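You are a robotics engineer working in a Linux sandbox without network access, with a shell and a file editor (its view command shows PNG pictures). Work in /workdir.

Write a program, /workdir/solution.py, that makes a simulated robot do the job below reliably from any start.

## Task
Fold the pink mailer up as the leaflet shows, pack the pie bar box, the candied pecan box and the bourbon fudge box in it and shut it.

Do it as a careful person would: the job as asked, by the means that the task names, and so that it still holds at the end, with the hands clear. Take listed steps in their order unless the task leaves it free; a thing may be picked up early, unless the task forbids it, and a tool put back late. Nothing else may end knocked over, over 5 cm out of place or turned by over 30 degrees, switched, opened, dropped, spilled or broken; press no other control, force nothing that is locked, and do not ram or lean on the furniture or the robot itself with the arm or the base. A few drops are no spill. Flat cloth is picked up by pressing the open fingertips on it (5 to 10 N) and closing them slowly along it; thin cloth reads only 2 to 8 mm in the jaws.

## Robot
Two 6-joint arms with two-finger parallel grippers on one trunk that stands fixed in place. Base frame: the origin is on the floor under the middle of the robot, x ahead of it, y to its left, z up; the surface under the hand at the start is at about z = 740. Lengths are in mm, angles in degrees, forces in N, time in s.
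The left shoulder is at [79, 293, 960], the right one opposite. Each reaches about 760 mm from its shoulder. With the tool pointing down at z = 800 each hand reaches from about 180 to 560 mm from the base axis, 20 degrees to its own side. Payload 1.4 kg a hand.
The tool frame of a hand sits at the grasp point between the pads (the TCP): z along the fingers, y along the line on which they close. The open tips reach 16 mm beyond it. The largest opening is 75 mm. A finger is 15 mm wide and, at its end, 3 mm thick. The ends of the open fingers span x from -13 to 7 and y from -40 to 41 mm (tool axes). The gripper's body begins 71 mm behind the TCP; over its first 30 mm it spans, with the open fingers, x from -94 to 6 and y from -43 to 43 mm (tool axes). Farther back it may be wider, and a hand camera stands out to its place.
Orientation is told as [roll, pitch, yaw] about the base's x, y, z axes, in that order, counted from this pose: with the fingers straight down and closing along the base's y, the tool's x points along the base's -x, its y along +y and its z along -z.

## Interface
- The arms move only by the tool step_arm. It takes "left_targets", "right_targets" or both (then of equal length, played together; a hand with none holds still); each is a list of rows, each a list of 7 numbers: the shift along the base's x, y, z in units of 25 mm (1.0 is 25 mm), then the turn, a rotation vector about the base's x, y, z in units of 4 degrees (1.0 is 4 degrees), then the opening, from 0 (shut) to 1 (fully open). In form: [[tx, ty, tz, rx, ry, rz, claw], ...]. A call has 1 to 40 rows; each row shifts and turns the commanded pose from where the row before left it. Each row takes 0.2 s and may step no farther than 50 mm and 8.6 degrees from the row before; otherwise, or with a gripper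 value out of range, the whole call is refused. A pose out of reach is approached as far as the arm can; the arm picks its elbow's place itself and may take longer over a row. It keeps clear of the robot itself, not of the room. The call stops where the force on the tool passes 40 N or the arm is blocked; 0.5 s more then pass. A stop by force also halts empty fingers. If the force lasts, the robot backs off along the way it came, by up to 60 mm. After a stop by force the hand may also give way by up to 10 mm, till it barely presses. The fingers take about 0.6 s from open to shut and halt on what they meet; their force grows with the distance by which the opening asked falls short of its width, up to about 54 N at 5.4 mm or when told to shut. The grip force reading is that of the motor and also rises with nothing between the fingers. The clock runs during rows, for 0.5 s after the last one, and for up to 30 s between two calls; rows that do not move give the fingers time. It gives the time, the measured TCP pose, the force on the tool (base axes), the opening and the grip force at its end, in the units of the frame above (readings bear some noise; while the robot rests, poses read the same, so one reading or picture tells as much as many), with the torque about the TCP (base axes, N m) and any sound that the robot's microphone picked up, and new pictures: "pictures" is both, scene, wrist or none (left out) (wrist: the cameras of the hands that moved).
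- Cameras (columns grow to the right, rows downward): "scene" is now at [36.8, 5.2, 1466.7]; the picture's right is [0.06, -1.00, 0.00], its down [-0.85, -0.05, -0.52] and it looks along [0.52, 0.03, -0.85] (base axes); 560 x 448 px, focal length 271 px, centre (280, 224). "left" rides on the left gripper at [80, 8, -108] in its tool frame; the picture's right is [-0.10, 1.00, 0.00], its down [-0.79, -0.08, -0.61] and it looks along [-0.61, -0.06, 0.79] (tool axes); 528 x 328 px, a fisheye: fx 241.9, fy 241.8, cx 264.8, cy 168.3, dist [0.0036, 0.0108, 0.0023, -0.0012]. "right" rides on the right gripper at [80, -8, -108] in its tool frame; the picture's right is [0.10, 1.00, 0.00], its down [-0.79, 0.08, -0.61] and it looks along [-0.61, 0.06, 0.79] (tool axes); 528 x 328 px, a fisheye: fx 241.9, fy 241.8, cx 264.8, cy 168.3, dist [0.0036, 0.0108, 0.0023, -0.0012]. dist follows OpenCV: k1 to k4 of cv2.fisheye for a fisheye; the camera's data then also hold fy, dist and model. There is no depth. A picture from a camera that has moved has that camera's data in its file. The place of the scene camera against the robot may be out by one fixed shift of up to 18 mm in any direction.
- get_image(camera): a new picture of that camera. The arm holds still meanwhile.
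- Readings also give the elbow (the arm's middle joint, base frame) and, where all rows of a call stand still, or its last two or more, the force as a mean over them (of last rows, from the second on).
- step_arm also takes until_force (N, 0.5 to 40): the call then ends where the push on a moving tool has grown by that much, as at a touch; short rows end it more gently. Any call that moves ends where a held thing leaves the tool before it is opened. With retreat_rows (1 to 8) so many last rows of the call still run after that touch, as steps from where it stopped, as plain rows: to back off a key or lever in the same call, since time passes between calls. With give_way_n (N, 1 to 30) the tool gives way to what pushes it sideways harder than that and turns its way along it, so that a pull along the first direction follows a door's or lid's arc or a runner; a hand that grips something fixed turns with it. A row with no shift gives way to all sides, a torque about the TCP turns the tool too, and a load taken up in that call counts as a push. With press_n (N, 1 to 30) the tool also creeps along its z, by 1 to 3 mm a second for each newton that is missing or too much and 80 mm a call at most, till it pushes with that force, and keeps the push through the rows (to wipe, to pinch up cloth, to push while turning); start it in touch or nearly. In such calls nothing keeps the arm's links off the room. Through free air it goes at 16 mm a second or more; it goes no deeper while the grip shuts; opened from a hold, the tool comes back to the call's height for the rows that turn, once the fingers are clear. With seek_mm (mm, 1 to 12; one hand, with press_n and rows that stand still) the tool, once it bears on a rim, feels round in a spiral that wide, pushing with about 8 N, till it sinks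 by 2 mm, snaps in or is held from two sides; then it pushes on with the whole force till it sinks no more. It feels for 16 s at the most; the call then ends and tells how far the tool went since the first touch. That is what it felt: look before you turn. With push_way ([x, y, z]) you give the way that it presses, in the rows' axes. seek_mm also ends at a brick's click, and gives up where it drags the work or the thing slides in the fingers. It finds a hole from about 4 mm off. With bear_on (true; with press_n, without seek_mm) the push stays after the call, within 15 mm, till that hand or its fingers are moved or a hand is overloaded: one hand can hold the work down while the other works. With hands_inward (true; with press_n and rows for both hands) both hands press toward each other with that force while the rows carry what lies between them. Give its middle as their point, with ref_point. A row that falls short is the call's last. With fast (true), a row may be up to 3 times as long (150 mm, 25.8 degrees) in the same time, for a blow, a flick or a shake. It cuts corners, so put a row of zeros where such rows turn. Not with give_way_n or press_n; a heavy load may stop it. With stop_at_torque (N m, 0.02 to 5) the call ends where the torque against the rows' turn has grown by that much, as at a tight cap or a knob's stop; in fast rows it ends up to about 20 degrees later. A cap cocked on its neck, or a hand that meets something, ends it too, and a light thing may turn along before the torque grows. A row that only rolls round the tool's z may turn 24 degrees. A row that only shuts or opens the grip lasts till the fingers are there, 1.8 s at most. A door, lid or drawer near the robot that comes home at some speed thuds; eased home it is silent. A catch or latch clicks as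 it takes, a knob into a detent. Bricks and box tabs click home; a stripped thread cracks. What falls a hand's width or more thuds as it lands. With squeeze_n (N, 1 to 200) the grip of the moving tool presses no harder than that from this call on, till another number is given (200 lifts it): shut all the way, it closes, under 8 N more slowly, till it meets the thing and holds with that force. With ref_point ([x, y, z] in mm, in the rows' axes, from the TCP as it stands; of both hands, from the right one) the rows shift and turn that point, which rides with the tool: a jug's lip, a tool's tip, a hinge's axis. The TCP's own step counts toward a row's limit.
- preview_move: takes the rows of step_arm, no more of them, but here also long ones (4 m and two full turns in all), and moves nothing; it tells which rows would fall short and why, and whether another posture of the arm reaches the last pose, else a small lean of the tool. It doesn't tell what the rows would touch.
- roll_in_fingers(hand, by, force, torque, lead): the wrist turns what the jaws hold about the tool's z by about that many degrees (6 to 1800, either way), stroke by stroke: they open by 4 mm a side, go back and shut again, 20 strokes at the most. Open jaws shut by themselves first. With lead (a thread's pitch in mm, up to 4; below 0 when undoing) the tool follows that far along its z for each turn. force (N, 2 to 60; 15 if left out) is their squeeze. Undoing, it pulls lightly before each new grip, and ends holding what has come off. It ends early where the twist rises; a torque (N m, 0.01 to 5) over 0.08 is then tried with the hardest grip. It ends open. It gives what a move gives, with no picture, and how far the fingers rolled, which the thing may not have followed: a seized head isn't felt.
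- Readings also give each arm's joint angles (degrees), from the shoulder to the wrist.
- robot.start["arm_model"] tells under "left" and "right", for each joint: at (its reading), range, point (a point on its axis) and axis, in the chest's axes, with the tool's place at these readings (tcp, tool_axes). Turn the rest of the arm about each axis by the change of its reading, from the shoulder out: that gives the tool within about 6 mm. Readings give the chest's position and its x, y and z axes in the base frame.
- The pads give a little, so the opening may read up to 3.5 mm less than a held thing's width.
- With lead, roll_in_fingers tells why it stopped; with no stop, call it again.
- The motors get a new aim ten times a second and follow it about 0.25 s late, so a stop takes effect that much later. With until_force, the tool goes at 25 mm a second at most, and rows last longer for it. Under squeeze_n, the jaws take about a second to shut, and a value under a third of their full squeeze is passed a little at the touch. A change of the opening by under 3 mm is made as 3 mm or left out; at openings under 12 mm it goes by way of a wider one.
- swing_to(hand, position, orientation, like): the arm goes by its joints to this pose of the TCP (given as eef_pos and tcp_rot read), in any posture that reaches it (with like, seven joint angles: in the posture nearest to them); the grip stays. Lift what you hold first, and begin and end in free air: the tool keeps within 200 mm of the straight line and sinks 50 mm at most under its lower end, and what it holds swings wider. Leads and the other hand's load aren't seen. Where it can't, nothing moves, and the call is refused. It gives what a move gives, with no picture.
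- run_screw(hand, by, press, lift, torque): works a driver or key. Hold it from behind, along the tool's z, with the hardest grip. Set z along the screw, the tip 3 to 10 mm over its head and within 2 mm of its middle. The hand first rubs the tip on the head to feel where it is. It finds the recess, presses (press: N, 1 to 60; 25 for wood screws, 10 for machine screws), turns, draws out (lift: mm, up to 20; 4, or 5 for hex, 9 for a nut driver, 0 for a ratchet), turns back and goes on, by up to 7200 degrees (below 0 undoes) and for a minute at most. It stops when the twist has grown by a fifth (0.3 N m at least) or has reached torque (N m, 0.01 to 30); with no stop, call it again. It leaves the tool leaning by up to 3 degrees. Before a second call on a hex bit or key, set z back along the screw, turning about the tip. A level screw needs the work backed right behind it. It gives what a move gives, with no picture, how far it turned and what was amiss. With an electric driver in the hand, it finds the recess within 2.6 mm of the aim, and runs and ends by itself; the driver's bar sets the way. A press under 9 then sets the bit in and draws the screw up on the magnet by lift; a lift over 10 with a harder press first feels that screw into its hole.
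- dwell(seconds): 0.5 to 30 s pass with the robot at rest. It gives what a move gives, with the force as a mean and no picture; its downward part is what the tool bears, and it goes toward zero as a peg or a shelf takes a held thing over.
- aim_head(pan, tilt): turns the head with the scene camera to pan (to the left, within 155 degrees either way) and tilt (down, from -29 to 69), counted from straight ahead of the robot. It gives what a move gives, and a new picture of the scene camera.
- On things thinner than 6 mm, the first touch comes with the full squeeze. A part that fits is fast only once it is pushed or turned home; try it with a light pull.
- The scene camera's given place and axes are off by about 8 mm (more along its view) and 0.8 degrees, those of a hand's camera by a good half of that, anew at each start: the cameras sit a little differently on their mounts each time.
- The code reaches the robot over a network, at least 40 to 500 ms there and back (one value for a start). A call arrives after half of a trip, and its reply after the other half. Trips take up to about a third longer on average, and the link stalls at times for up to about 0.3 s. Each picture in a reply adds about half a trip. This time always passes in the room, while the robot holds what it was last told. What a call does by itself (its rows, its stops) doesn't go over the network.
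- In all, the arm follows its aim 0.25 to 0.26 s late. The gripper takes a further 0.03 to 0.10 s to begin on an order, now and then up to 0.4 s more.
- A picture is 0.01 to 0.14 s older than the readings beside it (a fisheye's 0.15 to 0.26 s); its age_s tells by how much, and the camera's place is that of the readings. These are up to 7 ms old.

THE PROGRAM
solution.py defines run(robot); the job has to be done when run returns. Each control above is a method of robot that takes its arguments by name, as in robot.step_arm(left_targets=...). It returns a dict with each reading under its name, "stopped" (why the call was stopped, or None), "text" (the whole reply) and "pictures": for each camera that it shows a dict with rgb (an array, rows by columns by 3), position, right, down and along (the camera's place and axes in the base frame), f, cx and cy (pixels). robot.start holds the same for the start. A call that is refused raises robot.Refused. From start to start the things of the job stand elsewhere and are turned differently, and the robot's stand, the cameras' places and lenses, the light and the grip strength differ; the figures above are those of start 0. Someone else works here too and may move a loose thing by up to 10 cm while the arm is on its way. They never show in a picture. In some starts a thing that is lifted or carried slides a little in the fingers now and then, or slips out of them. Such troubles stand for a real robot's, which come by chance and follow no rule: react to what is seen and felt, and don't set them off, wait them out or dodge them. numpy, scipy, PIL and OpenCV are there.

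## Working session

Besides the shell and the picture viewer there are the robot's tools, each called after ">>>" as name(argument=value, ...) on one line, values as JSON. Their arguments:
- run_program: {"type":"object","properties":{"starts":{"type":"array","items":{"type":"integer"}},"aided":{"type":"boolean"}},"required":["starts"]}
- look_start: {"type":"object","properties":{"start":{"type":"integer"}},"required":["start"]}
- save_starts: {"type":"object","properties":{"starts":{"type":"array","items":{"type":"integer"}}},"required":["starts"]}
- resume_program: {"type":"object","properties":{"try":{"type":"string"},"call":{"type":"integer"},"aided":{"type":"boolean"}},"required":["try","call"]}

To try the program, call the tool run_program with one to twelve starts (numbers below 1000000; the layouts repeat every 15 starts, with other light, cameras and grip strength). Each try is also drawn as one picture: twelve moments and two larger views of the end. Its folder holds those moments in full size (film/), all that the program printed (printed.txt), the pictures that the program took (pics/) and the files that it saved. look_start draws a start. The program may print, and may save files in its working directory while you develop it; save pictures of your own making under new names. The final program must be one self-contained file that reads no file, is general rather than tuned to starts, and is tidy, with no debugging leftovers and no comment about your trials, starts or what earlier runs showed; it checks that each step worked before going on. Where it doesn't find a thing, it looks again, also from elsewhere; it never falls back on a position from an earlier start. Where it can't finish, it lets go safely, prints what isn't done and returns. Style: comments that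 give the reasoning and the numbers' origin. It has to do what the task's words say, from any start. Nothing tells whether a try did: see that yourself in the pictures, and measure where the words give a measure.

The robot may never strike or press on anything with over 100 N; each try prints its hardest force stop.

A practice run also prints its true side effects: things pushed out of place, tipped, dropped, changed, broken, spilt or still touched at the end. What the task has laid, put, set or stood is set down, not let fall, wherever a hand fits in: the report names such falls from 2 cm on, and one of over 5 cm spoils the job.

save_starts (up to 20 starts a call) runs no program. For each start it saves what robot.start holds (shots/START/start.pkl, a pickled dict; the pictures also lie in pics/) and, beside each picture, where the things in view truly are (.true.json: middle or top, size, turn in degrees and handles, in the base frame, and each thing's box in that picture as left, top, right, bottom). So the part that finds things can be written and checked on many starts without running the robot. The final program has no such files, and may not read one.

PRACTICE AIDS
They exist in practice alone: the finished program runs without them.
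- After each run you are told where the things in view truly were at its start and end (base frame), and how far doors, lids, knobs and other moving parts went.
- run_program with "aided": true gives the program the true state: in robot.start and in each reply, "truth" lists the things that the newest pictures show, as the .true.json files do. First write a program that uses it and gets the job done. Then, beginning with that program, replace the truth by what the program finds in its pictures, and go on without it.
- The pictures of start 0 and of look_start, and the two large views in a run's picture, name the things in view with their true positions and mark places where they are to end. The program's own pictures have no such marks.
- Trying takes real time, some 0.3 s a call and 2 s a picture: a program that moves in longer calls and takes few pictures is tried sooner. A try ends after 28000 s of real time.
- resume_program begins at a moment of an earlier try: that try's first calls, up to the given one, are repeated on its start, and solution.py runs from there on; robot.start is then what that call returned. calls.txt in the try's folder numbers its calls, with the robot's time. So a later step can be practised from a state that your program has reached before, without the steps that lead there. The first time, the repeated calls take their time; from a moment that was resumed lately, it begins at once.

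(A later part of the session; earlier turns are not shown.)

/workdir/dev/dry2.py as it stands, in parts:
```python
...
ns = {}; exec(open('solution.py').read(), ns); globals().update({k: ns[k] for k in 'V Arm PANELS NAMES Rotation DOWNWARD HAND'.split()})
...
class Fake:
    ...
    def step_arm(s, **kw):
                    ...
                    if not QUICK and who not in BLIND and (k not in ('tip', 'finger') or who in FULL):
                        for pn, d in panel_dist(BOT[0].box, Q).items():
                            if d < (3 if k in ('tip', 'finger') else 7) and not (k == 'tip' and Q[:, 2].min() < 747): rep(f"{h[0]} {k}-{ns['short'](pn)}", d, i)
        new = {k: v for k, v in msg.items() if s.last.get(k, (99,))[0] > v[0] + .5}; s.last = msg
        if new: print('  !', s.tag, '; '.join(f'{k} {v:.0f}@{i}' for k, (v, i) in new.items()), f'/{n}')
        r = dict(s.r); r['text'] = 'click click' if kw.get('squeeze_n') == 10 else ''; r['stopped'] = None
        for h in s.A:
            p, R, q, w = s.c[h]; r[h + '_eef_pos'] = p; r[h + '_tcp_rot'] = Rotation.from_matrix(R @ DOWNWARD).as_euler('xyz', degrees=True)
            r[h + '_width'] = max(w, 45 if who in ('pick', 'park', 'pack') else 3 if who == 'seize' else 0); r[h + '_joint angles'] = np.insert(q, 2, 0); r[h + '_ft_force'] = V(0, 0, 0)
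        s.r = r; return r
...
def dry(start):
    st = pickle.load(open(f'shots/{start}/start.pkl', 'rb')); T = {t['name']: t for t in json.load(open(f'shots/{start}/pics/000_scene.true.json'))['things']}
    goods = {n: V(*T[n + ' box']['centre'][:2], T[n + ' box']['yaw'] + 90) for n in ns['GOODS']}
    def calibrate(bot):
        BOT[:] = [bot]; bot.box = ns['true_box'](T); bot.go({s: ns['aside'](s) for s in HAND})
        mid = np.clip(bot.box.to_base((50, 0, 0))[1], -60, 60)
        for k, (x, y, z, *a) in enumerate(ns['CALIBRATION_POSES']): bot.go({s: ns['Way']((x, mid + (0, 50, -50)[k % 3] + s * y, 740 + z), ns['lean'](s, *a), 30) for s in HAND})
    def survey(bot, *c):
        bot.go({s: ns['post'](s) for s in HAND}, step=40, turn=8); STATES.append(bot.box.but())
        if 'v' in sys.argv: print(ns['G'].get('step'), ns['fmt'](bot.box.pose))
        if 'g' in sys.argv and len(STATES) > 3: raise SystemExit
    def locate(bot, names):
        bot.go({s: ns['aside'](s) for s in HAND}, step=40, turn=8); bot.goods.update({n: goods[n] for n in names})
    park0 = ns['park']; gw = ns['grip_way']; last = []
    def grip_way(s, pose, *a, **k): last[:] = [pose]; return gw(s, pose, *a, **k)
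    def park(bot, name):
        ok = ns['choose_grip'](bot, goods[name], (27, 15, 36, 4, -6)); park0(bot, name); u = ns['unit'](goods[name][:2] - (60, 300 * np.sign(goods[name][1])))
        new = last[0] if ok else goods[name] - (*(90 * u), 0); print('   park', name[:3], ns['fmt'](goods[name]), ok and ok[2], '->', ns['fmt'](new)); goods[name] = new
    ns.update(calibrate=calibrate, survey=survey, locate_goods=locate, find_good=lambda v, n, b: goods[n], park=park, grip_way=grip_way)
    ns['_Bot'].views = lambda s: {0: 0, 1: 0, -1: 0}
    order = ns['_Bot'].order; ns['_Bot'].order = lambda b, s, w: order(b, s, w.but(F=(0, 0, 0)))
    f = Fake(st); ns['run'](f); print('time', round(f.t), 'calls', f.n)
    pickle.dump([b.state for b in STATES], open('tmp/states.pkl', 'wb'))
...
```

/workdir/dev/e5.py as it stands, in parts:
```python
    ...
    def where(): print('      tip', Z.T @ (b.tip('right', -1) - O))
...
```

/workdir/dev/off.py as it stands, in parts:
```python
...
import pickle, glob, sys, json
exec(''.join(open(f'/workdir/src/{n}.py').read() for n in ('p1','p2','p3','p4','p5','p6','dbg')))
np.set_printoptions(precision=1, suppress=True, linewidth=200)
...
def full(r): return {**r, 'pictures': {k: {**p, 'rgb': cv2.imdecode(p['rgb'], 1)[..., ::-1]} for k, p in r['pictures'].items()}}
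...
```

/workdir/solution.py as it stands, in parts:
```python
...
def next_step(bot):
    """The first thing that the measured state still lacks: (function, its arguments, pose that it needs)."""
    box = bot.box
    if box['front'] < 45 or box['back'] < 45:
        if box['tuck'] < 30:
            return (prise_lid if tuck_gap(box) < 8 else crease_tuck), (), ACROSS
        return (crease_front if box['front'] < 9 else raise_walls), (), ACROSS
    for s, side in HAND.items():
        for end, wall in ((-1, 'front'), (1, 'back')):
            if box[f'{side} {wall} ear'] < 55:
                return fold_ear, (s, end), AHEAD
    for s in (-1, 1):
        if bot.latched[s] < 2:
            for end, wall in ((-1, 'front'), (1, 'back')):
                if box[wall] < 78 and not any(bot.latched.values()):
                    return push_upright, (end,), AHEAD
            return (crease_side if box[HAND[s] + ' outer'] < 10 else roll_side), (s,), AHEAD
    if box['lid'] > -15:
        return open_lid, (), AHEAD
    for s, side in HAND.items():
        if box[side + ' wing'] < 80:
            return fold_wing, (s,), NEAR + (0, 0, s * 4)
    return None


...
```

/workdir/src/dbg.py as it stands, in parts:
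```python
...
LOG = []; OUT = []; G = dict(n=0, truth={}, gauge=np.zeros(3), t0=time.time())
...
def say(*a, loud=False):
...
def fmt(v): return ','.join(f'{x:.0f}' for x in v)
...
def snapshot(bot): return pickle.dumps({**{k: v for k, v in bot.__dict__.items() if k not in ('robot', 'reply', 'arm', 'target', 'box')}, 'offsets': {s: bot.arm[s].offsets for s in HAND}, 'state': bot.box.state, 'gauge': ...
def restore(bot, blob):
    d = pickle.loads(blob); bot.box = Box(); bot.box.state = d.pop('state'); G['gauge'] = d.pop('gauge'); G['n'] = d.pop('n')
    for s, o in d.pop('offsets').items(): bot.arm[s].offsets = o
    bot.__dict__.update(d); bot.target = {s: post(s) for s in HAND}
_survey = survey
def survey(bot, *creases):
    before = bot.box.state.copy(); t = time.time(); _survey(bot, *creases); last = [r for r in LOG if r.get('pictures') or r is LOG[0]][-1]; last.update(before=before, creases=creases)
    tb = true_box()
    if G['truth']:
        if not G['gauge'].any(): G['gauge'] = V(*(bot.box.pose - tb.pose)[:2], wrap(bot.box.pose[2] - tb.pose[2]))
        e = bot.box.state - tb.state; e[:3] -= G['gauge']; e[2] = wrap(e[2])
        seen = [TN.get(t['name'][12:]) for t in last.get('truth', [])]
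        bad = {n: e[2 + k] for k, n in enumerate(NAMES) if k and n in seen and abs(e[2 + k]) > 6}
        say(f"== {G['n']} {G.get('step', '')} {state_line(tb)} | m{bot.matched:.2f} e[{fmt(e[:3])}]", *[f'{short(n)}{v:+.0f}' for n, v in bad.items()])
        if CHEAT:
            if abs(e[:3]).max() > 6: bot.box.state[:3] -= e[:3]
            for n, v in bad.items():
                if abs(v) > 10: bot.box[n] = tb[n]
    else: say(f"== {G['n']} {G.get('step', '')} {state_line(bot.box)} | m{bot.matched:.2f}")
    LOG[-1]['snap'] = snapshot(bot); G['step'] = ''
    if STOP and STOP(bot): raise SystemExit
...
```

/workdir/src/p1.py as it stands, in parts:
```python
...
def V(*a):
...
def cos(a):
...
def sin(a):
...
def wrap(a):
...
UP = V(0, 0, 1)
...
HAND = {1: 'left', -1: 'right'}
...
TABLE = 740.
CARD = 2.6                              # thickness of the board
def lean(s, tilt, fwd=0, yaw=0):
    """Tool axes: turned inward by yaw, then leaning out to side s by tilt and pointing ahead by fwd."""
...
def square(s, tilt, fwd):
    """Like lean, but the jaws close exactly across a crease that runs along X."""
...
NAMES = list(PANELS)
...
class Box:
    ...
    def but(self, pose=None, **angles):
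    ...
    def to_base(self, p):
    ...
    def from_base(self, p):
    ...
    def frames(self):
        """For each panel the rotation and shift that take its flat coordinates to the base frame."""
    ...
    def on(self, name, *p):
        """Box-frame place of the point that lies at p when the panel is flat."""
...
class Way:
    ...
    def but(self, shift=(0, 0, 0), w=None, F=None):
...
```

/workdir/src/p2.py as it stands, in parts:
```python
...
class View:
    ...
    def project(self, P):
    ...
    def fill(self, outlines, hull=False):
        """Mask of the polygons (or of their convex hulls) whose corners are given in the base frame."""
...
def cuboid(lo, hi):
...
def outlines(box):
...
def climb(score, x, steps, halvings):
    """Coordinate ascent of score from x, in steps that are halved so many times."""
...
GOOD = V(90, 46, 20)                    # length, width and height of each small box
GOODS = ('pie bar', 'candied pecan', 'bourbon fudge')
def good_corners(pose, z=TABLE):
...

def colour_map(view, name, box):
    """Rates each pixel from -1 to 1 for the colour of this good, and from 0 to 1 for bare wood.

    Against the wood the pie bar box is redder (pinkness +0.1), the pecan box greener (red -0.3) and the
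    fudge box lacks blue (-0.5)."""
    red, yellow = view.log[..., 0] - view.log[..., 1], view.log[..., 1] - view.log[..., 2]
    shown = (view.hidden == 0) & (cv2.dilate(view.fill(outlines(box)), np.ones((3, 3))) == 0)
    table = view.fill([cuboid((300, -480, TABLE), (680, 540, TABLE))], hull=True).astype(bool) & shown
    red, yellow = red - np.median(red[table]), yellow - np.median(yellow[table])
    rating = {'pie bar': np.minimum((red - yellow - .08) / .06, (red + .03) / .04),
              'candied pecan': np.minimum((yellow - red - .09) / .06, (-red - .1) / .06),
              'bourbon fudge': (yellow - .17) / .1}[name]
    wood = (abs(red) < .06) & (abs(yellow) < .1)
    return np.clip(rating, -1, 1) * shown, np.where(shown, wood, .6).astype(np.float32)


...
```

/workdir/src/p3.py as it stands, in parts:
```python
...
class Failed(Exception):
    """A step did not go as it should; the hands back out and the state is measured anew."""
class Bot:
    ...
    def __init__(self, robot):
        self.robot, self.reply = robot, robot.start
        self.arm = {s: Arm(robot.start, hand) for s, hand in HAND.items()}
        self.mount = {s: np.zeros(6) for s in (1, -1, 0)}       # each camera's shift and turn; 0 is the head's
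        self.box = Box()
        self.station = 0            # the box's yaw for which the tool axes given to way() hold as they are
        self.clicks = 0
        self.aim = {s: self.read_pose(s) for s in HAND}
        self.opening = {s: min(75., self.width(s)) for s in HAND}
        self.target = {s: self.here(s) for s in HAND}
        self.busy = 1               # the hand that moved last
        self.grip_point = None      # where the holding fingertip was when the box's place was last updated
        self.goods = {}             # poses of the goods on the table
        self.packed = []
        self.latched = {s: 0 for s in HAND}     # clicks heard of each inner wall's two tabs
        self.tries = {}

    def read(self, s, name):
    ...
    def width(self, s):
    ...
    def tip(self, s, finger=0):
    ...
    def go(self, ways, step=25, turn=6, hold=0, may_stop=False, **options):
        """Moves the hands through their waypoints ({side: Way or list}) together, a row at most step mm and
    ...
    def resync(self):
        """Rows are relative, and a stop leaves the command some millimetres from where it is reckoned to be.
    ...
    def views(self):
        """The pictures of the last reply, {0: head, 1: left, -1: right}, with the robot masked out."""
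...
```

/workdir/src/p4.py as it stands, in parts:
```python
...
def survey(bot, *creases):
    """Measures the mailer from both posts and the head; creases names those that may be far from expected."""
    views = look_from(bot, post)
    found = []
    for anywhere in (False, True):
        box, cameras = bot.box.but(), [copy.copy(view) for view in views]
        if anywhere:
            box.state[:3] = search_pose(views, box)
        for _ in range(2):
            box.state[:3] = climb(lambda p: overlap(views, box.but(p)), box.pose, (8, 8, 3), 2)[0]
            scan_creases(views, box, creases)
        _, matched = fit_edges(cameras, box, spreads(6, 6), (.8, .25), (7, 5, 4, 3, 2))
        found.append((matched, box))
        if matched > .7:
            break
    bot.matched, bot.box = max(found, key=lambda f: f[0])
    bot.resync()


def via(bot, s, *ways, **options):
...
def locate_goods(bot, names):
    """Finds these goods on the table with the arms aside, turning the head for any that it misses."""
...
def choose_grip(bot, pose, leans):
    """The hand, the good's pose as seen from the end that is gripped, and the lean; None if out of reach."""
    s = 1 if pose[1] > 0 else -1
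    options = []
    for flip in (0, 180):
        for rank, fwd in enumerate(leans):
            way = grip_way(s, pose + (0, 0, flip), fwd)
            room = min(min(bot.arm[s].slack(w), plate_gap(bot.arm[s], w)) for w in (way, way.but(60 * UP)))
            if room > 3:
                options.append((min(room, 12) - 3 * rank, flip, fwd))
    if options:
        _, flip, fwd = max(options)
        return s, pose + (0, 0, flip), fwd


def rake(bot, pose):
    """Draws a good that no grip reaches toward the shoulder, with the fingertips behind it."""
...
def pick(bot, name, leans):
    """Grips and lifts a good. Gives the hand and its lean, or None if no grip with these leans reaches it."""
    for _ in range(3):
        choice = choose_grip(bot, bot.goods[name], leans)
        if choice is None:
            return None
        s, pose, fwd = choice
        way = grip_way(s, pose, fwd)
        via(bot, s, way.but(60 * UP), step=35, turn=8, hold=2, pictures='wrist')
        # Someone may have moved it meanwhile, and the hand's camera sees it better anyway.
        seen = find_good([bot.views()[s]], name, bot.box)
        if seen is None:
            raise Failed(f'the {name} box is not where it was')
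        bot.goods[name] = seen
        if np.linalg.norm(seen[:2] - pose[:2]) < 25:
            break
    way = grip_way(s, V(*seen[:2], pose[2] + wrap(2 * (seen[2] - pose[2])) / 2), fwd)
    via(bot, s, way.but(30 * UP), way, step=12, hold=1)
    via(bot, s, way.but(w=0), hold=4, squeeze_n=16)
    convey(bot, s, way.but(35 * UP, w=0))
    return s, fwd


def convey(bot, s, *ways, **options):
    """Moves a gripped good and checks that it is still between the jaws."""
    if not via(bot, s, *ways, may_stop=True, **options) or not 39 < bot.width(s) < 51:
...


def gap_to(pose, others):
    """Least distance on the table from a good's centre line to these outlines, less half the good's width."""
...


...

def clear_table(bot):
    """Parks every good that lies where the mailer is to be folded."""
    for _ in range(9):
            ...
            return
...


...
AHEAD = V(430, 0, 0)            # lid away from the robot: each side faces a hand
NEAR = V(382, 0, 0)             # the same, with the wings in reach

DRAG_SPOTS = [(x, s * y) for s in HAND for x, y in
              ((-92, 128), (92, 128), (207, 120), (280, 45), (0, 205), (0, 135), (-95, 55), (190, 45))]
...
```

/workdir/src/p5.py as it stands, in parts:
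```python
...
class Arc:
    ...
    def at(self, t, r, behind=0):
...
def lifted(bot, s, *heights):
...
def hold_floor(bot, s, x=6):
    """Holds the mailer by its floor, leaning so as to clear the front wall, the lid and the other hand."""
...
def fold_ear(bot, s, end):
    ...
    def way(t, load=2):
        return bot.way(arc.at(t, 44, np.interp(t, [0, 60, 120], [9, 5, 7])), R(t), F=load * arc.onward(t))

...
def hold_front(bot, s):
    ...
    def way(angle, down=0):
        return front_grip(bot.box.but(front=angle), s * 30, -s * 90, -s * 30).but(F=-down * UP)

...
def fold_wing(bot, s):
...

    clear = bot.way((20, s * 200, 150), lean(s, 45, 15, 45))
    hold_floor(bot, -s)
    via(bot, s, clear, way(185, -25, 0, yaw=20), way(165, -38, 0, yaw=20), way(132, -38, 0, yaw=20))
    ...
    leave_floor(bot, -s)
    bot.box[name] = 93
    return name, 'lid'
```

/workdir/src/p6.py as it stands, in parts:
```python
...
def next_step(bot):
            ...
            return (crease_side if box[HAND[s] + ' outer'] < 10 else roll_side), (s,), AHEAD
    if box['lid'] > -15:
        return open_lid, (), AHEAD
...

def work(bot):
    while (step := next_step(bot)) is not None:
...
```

View /workdir/tmp/a.png

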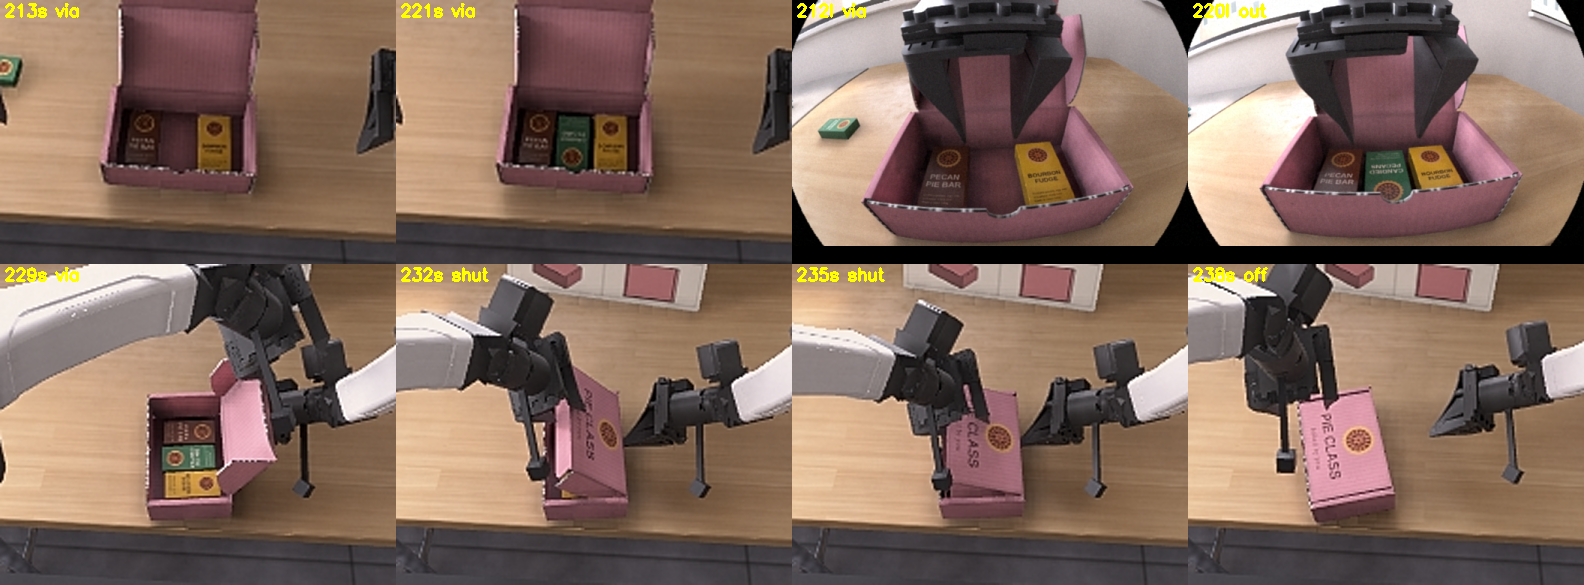

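```bash
cd /workdir && cat > tmp/ed.py <<'E'
def sub(f,a,b):
    f='/workdir/src/'+f+'.py'; s=open(f).read(); assert s.count(a)==1,(f,a,s.count(a)); open(f,'w').write(s.replace(a,b))
def cut(f,a,b,new):
    f='/workdir/src/'+f+'.py'; s=open(f).read(); i=s.index(a); j=s.index(b,i) if b else len(s); open(f,'w').write(s[:i]+new+s[j:])
E
python3 - <<'E'
exec(open('/workdir/tmp/ed.py').read())
cut('p2','def colour_map',None,'''def colour_map(view, name, box, inside):
    """Rates each pixel from -1 to 1 for the colour of this good, and from 0 to 1 for bare wood.

    Against the wood the pie bar box is redder (pinkness +0.1), the pecan box greener (red -0.3), the fudge box
    lacks blue (yellow +0.5) and the card has more of it (yellow -0.5)."""
    red, yellow = view.log[..., 0] - view.log[..., 1], view.log[..., 1] - view.log[..., 2]
    shown = (view.hidden == 0) & (cv2.dilate(view.fill(outlines(box)), np.ones((3, 3))) == 0)
    table = view.fill([cuboid((300, -480, TABLE), (680, 540, TABLE))], hull=True).astype(bool) & shown
    red, yellow = red - np.median(red[table]), yellow - np.median(yellow[table])
    rating = {'pie bar': np.min([(red - yellow - .08) / .06, (red + .03) / .04, (yellow + .27) / .05], 0),
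              'candied pecan': np.minimum((yellow - red - .09) / .06, (-red - .1) / .06),
              'bourbon fudge': (yellow - .17) / .1}[name]
    if inside:      # only what shows through the mailer's opening
        shown = (view.hidden == 0) & (view.fill([box.to_base(cuboid((-60, -92, 65), (60, 92, 65)))], hull=True) > 0)
        return np.clip(rating, -1, 1) * shown, np.zeros_like(red)
    wood = (abs(red) < .06) & (abs(yellow) < .1)
    return np.clip(rating, -1, 1) * shown, np.where(shown, wood, .6).astype(np.float32)


def find_good(views, name, box, inside=False):
    """Pose (x, y, direction of the long side) of a good on the table or in the mailer, or None.

    views[0] does the search, all views refine it."""
    maps = [colour_map(view, name, box, inside) for view in views]
    px, z = 4, TABLE + CARD * inside
    xs, ys = np.arange(170, 790, px), np.arange(-580, 660, px)
    plan = np.stack([*np.meshgrid(xs, ys, indexing='ij'), np.full((len(xs), len(ys)), z + 14)], -1)
    colour, wood = (views[0].pick(a, views[0].project(plan)) for a in maps[0])
    u, v = np.mgrid[-20:21, -20:21] * px
    best = (-9,)
    for yaw in range(0, 180, 12):
        # Distance outside the good's rectangle: its colour within, wood in a ring round it.
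        d = np.maximum(abs(u * cos(yaw) + v * sin(yaw)) - GOOD[0] / 2, abs(v * cos(yaw) - u * sin(yaw)) - GOOD[1] / 2)
        within, ring = (k.astype(np.float32) / k.sum() for k in (d < 0, (d > 10) & (d < 24)))
        score = cv2.filter2D(colour, -1, within - ring / 2) + cv2.filter2D(wood, -1, ring)
        i, j = np.unravel_index(score.argmax(), score.shape)
        best = max(best, (score[i, j], (xs[i], ys[j], yaw)))

    def masks(pose):
        return [view.fill([good_corners(pose, z)], hull=True) for view in views]

    def match(pose):
        return sum(float((mask * m[0]).sum()) for mask, m in zip(masks(pose), maps))

    pose, score = climb(match, best[1], (6, 6, 8), 3)
    return pose if score > .2 * sum(int(mask.sum()) for mask in masks(pose)) > 0 else None
''')
sub('p3',"self.packed = []","self.packed = {}            # poses, in the box frame, of the goods in the mailer")
cut('p4','def convey(','def gap_to','''def holds_good(bot, s):
    return 39 < bot.width(s) < 51


def convey(bot, s, *ways, **options):
    """Moves a gripped good and checks that it is still between the jaws."""
    if not via(bot, s, *ways, may_stop=True, **options) or not holds_good(bot, s):
        raise Failed('the good is not in the hand, or it met something')


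def lower(bot, s, way):
    """Lowers a gripped good to way, or until it touches down; tells whether it got there."""
    via(bot, s, way.but(-3 * UP), step=5, hold=1, may_stop=True, until_force=9)
    return bot.tip(s)[2] < way.p[2] + 9


''')
cut('p4','def park(','def clear_table','''def lay_aside(bot, name, s, fwd):
    """Sets the good in the hand down beside the work zone, lengthwise, where it is easy to grip again."""
    others = outlines(bot.box) + [good_corners(pose) for other, pose in bot.goods.items() if other != name]
    spots = [V(x, y, 0) for y in ((420, 500) if s > 0 else (-440, -400)) for x in (420, 370, 480)]
    way = grip_way(s, max(spots, key=lambda pose: min(gap_to(pose, others), 45)), fwd).but(w=0)
    convey(bot, s, way.but(35 * UP), way.but(15 * UP), step=20)
    lower(bot, s, way)
    here = bot.here(s).but(w=68)
    via(bot, s, here, here, here.but(70 * UP), step=15, squeeze_n=200)


def park(bot, name):
    held = pick(bot, name, (27, 15, 36, 4, -6))
    if held is None:
        rake(bot, bot.goods[name])
    else:
        lay_aside(bot, name, *held)


''')
sub('p4','''    bot.resync()
''','''    if min(bot.latched.values()) > 1 and abs(bot.box.pose[2]) < 30:
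        poses = {name: find_good(views[:1], name, bot.box, inside=True) for name in GOODS}
        bot.packed = {name: V(*bot.box.from_base(V(*pose[:2], TABLE))[:2], wrap(2 * (pose[2] - bot.box.pose[2])) / 2)
                      for name, pose in poses.items() if pose is not None}
    bot.resync()
''')
sub('p4','''NEAR = V(382, 0, 0)             # the same, with the wings in reach
''','''NEAR = V(382, 0, 0)             # the same, with the wings in reach
SHUT = V(392, 45, -87)          # lid to the right again: one hand is before the tuck flap, one behind the lid
''')
sub('p5','''    bot.box[name] = 93
    return name, 'lid'
''','''    bot.box[name] = 93
    return name, 'lid'


# ------------------------------------------------------------------------- packing and shutting
# The goods lie side by side, lengthwise from front to back. The jaws cannot come near the side walls, so the
# first two are laid near the middle and spread apart; the third goes between them. The wings come down at
# Y = 86 to 92, which leaves a gap of about 62 mm.


def middle_gap(bot):
    """Middle and width of the free strip between two packed goods."""
    low, high = sorted((good_corners(pose)[:, 1] for pose in bot.packed.values()), key=np.mean)
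    return (low.max() + high.min()) / 2, high.min() - low.max()


def pack(bot, name):
    locate_goods(bot, [other for other in GOODS if other not in bot.packed])
    if name not in bot.goods:
        raise Failed(f'the {name} box is not to be seen')
    held = pick(bot, name, (27, 20, 32))        # with these leans the hand fits between front wall and lid
    if held is None:
        return park(bot, name)
    s, fwd = held
    if len(bot.packed) == 2:
        y = middle_gap(bot)[0]
    else:
        y = 34 * (-np.sign(sum(pose[1] for pose in bot.packed.values())) or s)

    def way(x, y, z, w=0):
        return grip_way(s, V(*bot.box.to_base((x, y, 0))[:2], bot.box.pose[2]), fwd, TABLE + CARD + z).but(w=w)

    # The good stays low as long as it can, lest it slip, and passes ahead of the wing.
    path = [way(-25, s * 190, 35), way(-25, s * 165, 78), way(-25, y, 78), way(3, y, 72)]
    try:
        convey(bot, s, *path, way(3, y, 30), step=20)
        if not lower(bot, s, way(3, y, 0)):
            raise Failed('the good came down on something')
    except Failed:
        if holds_good(bot, s):
            convey(bot, s, bot.here(s).but((path[-1].p[2] - bot.tip(s)[2]) * UP), path[1], step=20)
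            lay_aside(bot, name, s, fwd)
        raise
    here = bot.here(s).but(w=53)
    via(bot, s, here, here, here, here.but(25 * UP), way(-5, y, 80, 53), way(-45, y, 115, 53), way(-45, s * 200, 140, 53),
        step=15, squeeze_n=200)


def spread(bot):
    """Opens the jaws between the first two goods and so pushes them toward the sides."""
    y, R = middle_gap(bot)[0], lean(1, 0, 20)

    def way(y, z, w=0):
        return bot.way((0, y, z), R, w)

    via(bot, 1, bot.way((-55, 200, 150), R), bot.way((-55, y, 125), R), way(y, 85), way(y, 35))
    via(bot, 1, way(y, 9), way(y / 2, 9, 16), way(0, 9, 32), way(0, 9, 46), step=8, hold=2)
    via(bot, 1, way(0, 9, 38), way(0, 85, 38), bot.way((-55, 0, 125), R), bot.way((-55, 200, 150), R))


def shut(bot):
    """Shuts the lid with the left jaws astride the tuck flap's crease while the right hand backs the mailer.

    The front finger curls the tuck flap to 115 degrees, so that it clears the front wall; the other keeps the
    lid from springing open and at last presses it down."""
    def straddle(lid, tuck, r=47, push=1.5):
        box, tilt = bot.box.but(lid=lid, tuck=tuck), np.interp(lid, [-27, 20, 66], [34, 26, 18])
        p, (Rs, _) = box.on('tuck', 251 + r, 20, -2.5), box.but((0, 0, 0)).frames()
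        inward, onward = (Rs[NAMES.index(name), :, 2] for name in ('lid', 'tuck'))
        w = (box.on('lid', 200, 20, -5.5) - p) @ inward / (V(cos(tilt), 0, sin(tilt)) @ inward)
        return bot.way(p, square(1, tilt, 25), np.clip(w, 40, 75), 1, push * onward)

    def press(x, z, tilt, force):
        return bot.way((x, 20, z), square(1, tilt, 25), 75, -1, -force * UP)

    R = lean(-1, 58, 15)
    via(bot, -1, bot.way((220, 20, 150), R), bot.way((135, 20, 48), R), bot.way((80, 20, 38), R))
    via(bot, -1, bot.way((64, 20, 38), R), step=6, hold=1)
    lid, tuck = bot.box['lid'], bot.box['tuck']
    first = straddle(lid, tuck, push=0)
    via(bot, 1, *[first.but(bot.box.axes @ V(x, 0, z)) for x, z in ((-125, 35), (5, 35), (25, 0))])
    via(bot, 1, *[straddle(*t) for t in ((lid, tuck), (-10, 50), (0, 60), (12, 75), (20, 88), (28, 104, 47, 2.5))], step=10, hold=1)
    via(bot, 1, *[straddle(*t, 3) for t in ((40, 114, 44), (54, 116, 42), (62, 116, 40), (71, 114, 38))], step=8, hold=1)
    via(bot, 1, press(10, 84, 4, 3), step=6, turn=3, hold=1)
    via(bot, 1, press(6, 76, -6, 5), press(5, 70, -8, 11), step=5, turn=3, hold=30)
    bot.go({1: lifted(bot, 1, 4, 80), -1: [bot.way((x, 20, z), R) for x, z in ((90, 40), (160, 110))]}, step=12)
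    bot.box = bot.box.but(lid=90, tuck=90)
    return 'lid', 'tuck'
''')
cut('p6',"    if box['lid'] > -15:",'def work','''    if len(bot.packed) < len(GOODS):
        if box['lid'] > -15 and not bot.packed:
            return open_lid, (), AHEAD
        for s, side in HAND.items():
            if box[side + ' wing'] < 80 and not bot.packed:
                return fold_wing, (s,), NEAR + (0, 0, s * 4)
        if len(bot.packed) == 2 and middle_gap(bot)[1] < 52:
            return spread, (), NEAR
        return pack, (next(name for name in GOODS if name not in bot.packed),), NEAR
    if box['lid'] < 84:
        return shut, (), SHUT
    return None


''')
sub('dbg',"    LOG[-1]['snap'] = snapshot(bot); G['step'] = ''","""    if bot.packed or 'pack' in G.get('step', ''):
        ref = tb.but(tb.pose + G['gauge']); o = '   packed'
        for n in GOODS:
            t = G['truth'].get(n + ' box')
            if t: o += f" {n[:3]} T[{fmt(tb.from_base(V(*t['centre'])))},{wrap(2 * (t['yaw'] + 90 - tb.pose[2])) / 2:.0f}]t{t['tilt']}"
            if n in bot.packed: o += f"[{fmt(bot.packed[n])}]"
        say(o)
    LOG[-1]['snap'] = snapshot(bot); G['step'] = ''""")
sub('dbg',"    bot.__dict__.update(d);","    bot.__dict__.update(d); bot.packed = dict(bot.packed);")
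s=open('/workdir/dev/dry2.py').read()
s=s.replace("        if 'v' in sys.argv: print","""        st = ns['G'].get('step', '')
        if st.startswith('pack') and PK: bot.packed[st[6:-2]] = V(3, PK.pop(), 0); goods.pop(st[6:-2])
        if st == 'spread': bot.packed = {k: V(3, 54 * np.sign(p[1]), 0) for k, p in bot.packed.items()}
        if 'v' in sys.argv: print""")
s=s.replace("    park0 = ns['park']","""    PK = []; lower0 = ns['lower']
    def lower(bot, s, way):
        y = bot.box.from_base(way.p)[1]
        if abs(y) < 60: PK.append(y)
        return lower0(bot, s, way)
    ns['lower'] = lower
    park0 = ns['park']""").replace("('pick', 'park', 'pack') else","('pick', 'lay_aside', 'pack', 'lower') else")
open('/workdir/dev/dry2.py','w').write(s)
E
./mk "FILM=()" && python3 dev/dry2.py 10 2>&1 | cut -c1-220 | tail -50
```

```text
   park bou 488,-385,12 27 -> 420,-440,0
   park can 526,282,-80 27 -> 370,500,0
  ! hold:1105 l tip-li 2@1; l finger-li 2@2 /4
  ! crease_tuck:1182 ARMS 27@11 /13
  ! hold:1104 r finger-fr 1@1; r body-fr 2@1 /2
  ! hold:1105 r finger-fr 0@1; r body-fr 0@1 /3
  ! leave_floor:1130 r finger-fr 0@0; r body-fr 0@0 /12
  ! fold_ear:1266 l body-Lfe 1@18; l body-Lwi 1@18 /22
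  ! hold:1104 l finger-fr 1@1; l body-fr 2@1 /2
  ! hold:1105 l finger-fr 0@1; l body-fr 0@1 /3
  ! leave_floor:1130 l finger-fr 0@0; l body-fr 0@0 /12
  ! fold_ear:1266 r body-Rfe 1@18; r body-Rwi 1@18 /22
  ! roll_side:1325 ARMS 24@11 /13
  ! roll_side:1327 ARMS 23@0 /4
  ! roll_side:1331 ARMS 23@1 /4
  ! hold_front:1298 r wrist-tu 4@0 /3
  ! roll_side:1325 l wrist-tu 4@11; ARMS 25@11 /13
  ! roll_side:1327 l body-Lfe 7@0 /4
  ! roll_side:1329 ARMS 23@2; l wrist-tu 3@2 /4
  ! roll_side:1331 ARMS 23@1; l wrist-tu 3@1 /4
  ! roll_side:1332 l wrist-tu 2@2 /5
  ! roll_side:1338 r wrist-tu 5@0 /1
  ! hold:1104 r wrist-tu 1@1 /2
  ! hold:1105 r body-Rto 5@1; r body-Rin 5@1 /3
  ! open_lid:1348 l body-tu 4@16 /17
  ! open_lid:1349 l body-tu 0@1; l body-li 0@8; l body-Lwi 0@6 /16
  ! leave_floor:1130 r body-Rto 6@0; r body-Rin 6@0; r wrist-tu 1@0 /12
  ! fold_wing:1367 l body-Lwi 1@10 /12
  ! fold_wing:1369 l body-Lwi 0@3 /7
  ! hold:1104 l body-Lwi 1@1 /2
  ! fold_wing:1367 r body-Rwi 1@10 /12
  ! fold_wing:1369 r body-Rwi 0@3 /7
  ! leave_floor:1130 l body-Lwi 1@0 /12
  ! pack:1416 l body-Lwi 2@3; l finger-Lwi 3@3 /25
  ! pack:1416 l body-Rwi 2@3; l finger-Rwi 3@3 /29
  ! pack:1407 r PLATE 12@13 /31
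time 759 calls 281
```

```bash
cd /workdir && sed -n '1266p;1416p' solution.py | cut -c1-150; python3 - <<'E'
exec(open('/workdir/tmp/ed.py').read())
sub('p5',"s * 30, -s * 90, -s * 30)","s * 42, -s * 90, -s * 33)")
sub('p5',"(27, 20, 32))  ","(30, 24, 34))  ")
sub('p5',"y = 34 * (","y = 32 * (")
sub('p6','''            return (crease_side if''','''            if max(bot.latched.values()) > 1 and box['lid'] > -15:
                return open_lid, (), AHEAD
            return (crease_side if''')
sub('p6','''        if box['lid'] > -15 and not bot.packed:
            return open_lid, (), AHEAD
''','')
E
./mk "FILM=()" && python3 dev/dry2.py 10 2>&1 | cut -c1-220 | tail -28 | grep -v "finger-fr"
```

```text
    via(bot, s, *[way(t) for t in (start, 20, 40, 60, 80, 100, 120, 140, 158 + 5 * end)], step=12, hold=3)
    via(bot, s, here, here, here, here.but(25 * UP), way(-5, y, 80, 53), way(-45, y, 115, 53), way(-45, s * 200, 140, 53),
   park bou 488,-385,12 27 -> 420,-440,0
   park can 526,282,-80 27 -> 370,500,0
  ! hold:1105 l tip-li 2@1; l finger-li 2@2 /4
  ! crease_tuck:1182 ARMS 27@11 /13
  ! fold_ear:1266 l body-Lfe 1@18; l body-Lwi 1@18 /22
  ! fold_ear:1266 r body-Rfe 1@18; r body-Rwi 1@18 /22
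  ! hold:1104 r wrist-tu 1@1 /2
  ! hold:1105 r body-Rto 5@1; r body-Rin 5@1 /3
  ! open_lid:1348 l body-tu 4@16 /17
  ! open_lid:1349 l body-tu 0@1; l body-li 0@8; l body-Lwi 0@6 /16
  ! leave_floor:1130 r body-Rto 6@0; r body-Rin 6@0; r wrist-tu 1@0 /12
  ! roll_side:1327 l body-Lfe 7@0 /4
  ! fold_wing:1367 l body-Lwi 1@10 /12
  ! fold_wing:1369 l body-Lwi 0@3 /7
  ! hold:1104 l body-Lwi 1@1 /2
  ! fold_wing:1367 r body-Rwi 1@10 /12
  ! fold_wing:1369 r body-Rwi 0@3 /7
  ! leave_floor:1130 l body-Lwi 1@0 /12
  ! pack:1407 r PLATE 7@13 /31
time 758 calls 281
```

```bash
cd /workdir && python3 - <<'E'
exec(open('/workdir/tmp/ed.py').read())
sub('p5',"        return bot.way(arc.at(t, 44, np.interp(t, [0, 60, 120], [9, 5, 7])), R(t), F=load * arc.onward(t))",
"""        p = arc.at(t, 44, np.interp(t, [0, 60, 120], [9, 5, 7])) + np.interp(t, [100, 150], [0, 5]) * UP
        return bot.way(p, R(t), F=load * arc.onward(t))""")
sub('p5','''    clear = bot.way((20, s * 200, 150), lean(s, 45, 15, 45))
    hold_floor(bot, -s)''','''    clear = bot.way((20, s * 200, 150), lean(s, 45, 15, 45))
    hold_floor(bot, -s, -5)''')
sub('p4',"via(bot, s, way.but(60 * UP), step=35, turn=8, hold=2, pictures='wrist')","via(bot, s, way.but(120 * UP), way.but(60 * UP), step=35, turn=8, hold=2, pictures='wrist')")
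sub('p4',"for w in (way, way.but(60 * UP)))","for w in (way, way.but(120 * UP)))")
E
./mk "FILM=('fold_ear','roll_side','hold_front','open_lid','fold_wing','pack','lower','spread','shut')" && for s in 10 4; do python3 dev/dry2.py $s q 2>&1 | cut -c1-200 | tail; done
```

```text
   park bou 488,-385,12 27 -> 420,-440,0
   park can 526,282,-80 27 -> 370,500,0
  ! crease_tuck:1182 ARMS 27@12 /13
  ! pack:1408 r PLATE 8@14 /31
time 759 calls 281
   park bou 528,-297,168 27 -> 420,-440,0
   park pie 386,239,52 27 -> 480,420,0
  ! crease_tuck:1182 ARMS 27@12 /13
  ! pack:1408 r PLATE 8@14 /31
time 763 calls 281
```

```bash
cd /workdir && python3 - <<'E'
exec(open('/workdir/tmp/ed.py').read())
sub('p5',"path = [way(-25, s * 190, 35), way(-25, s * 165, 78), way(-25, y, 78), way(3, y, 72)]","path = [way(20, s * 195, 35), way(-8, s * 165, 78), way(-15, y, 78), way(3, y, 72)]")
E
./mk "FILM=('fold_ear','roll_side','hold_front','open_lid','fold_wing','pack','lower','spread','shut')" && python3 dev/dry2.py 10 2>&1 | cut -c1-200 | tail -4
```

```text
  ! fold_wing:1368 r body-Rwi 1@10 /12
  ! fold_wing:1370 r body-Rwi 0@3 /7
  ! leave_floor:1130 l body-fr 4@0 /12
time 758 calls 281
```

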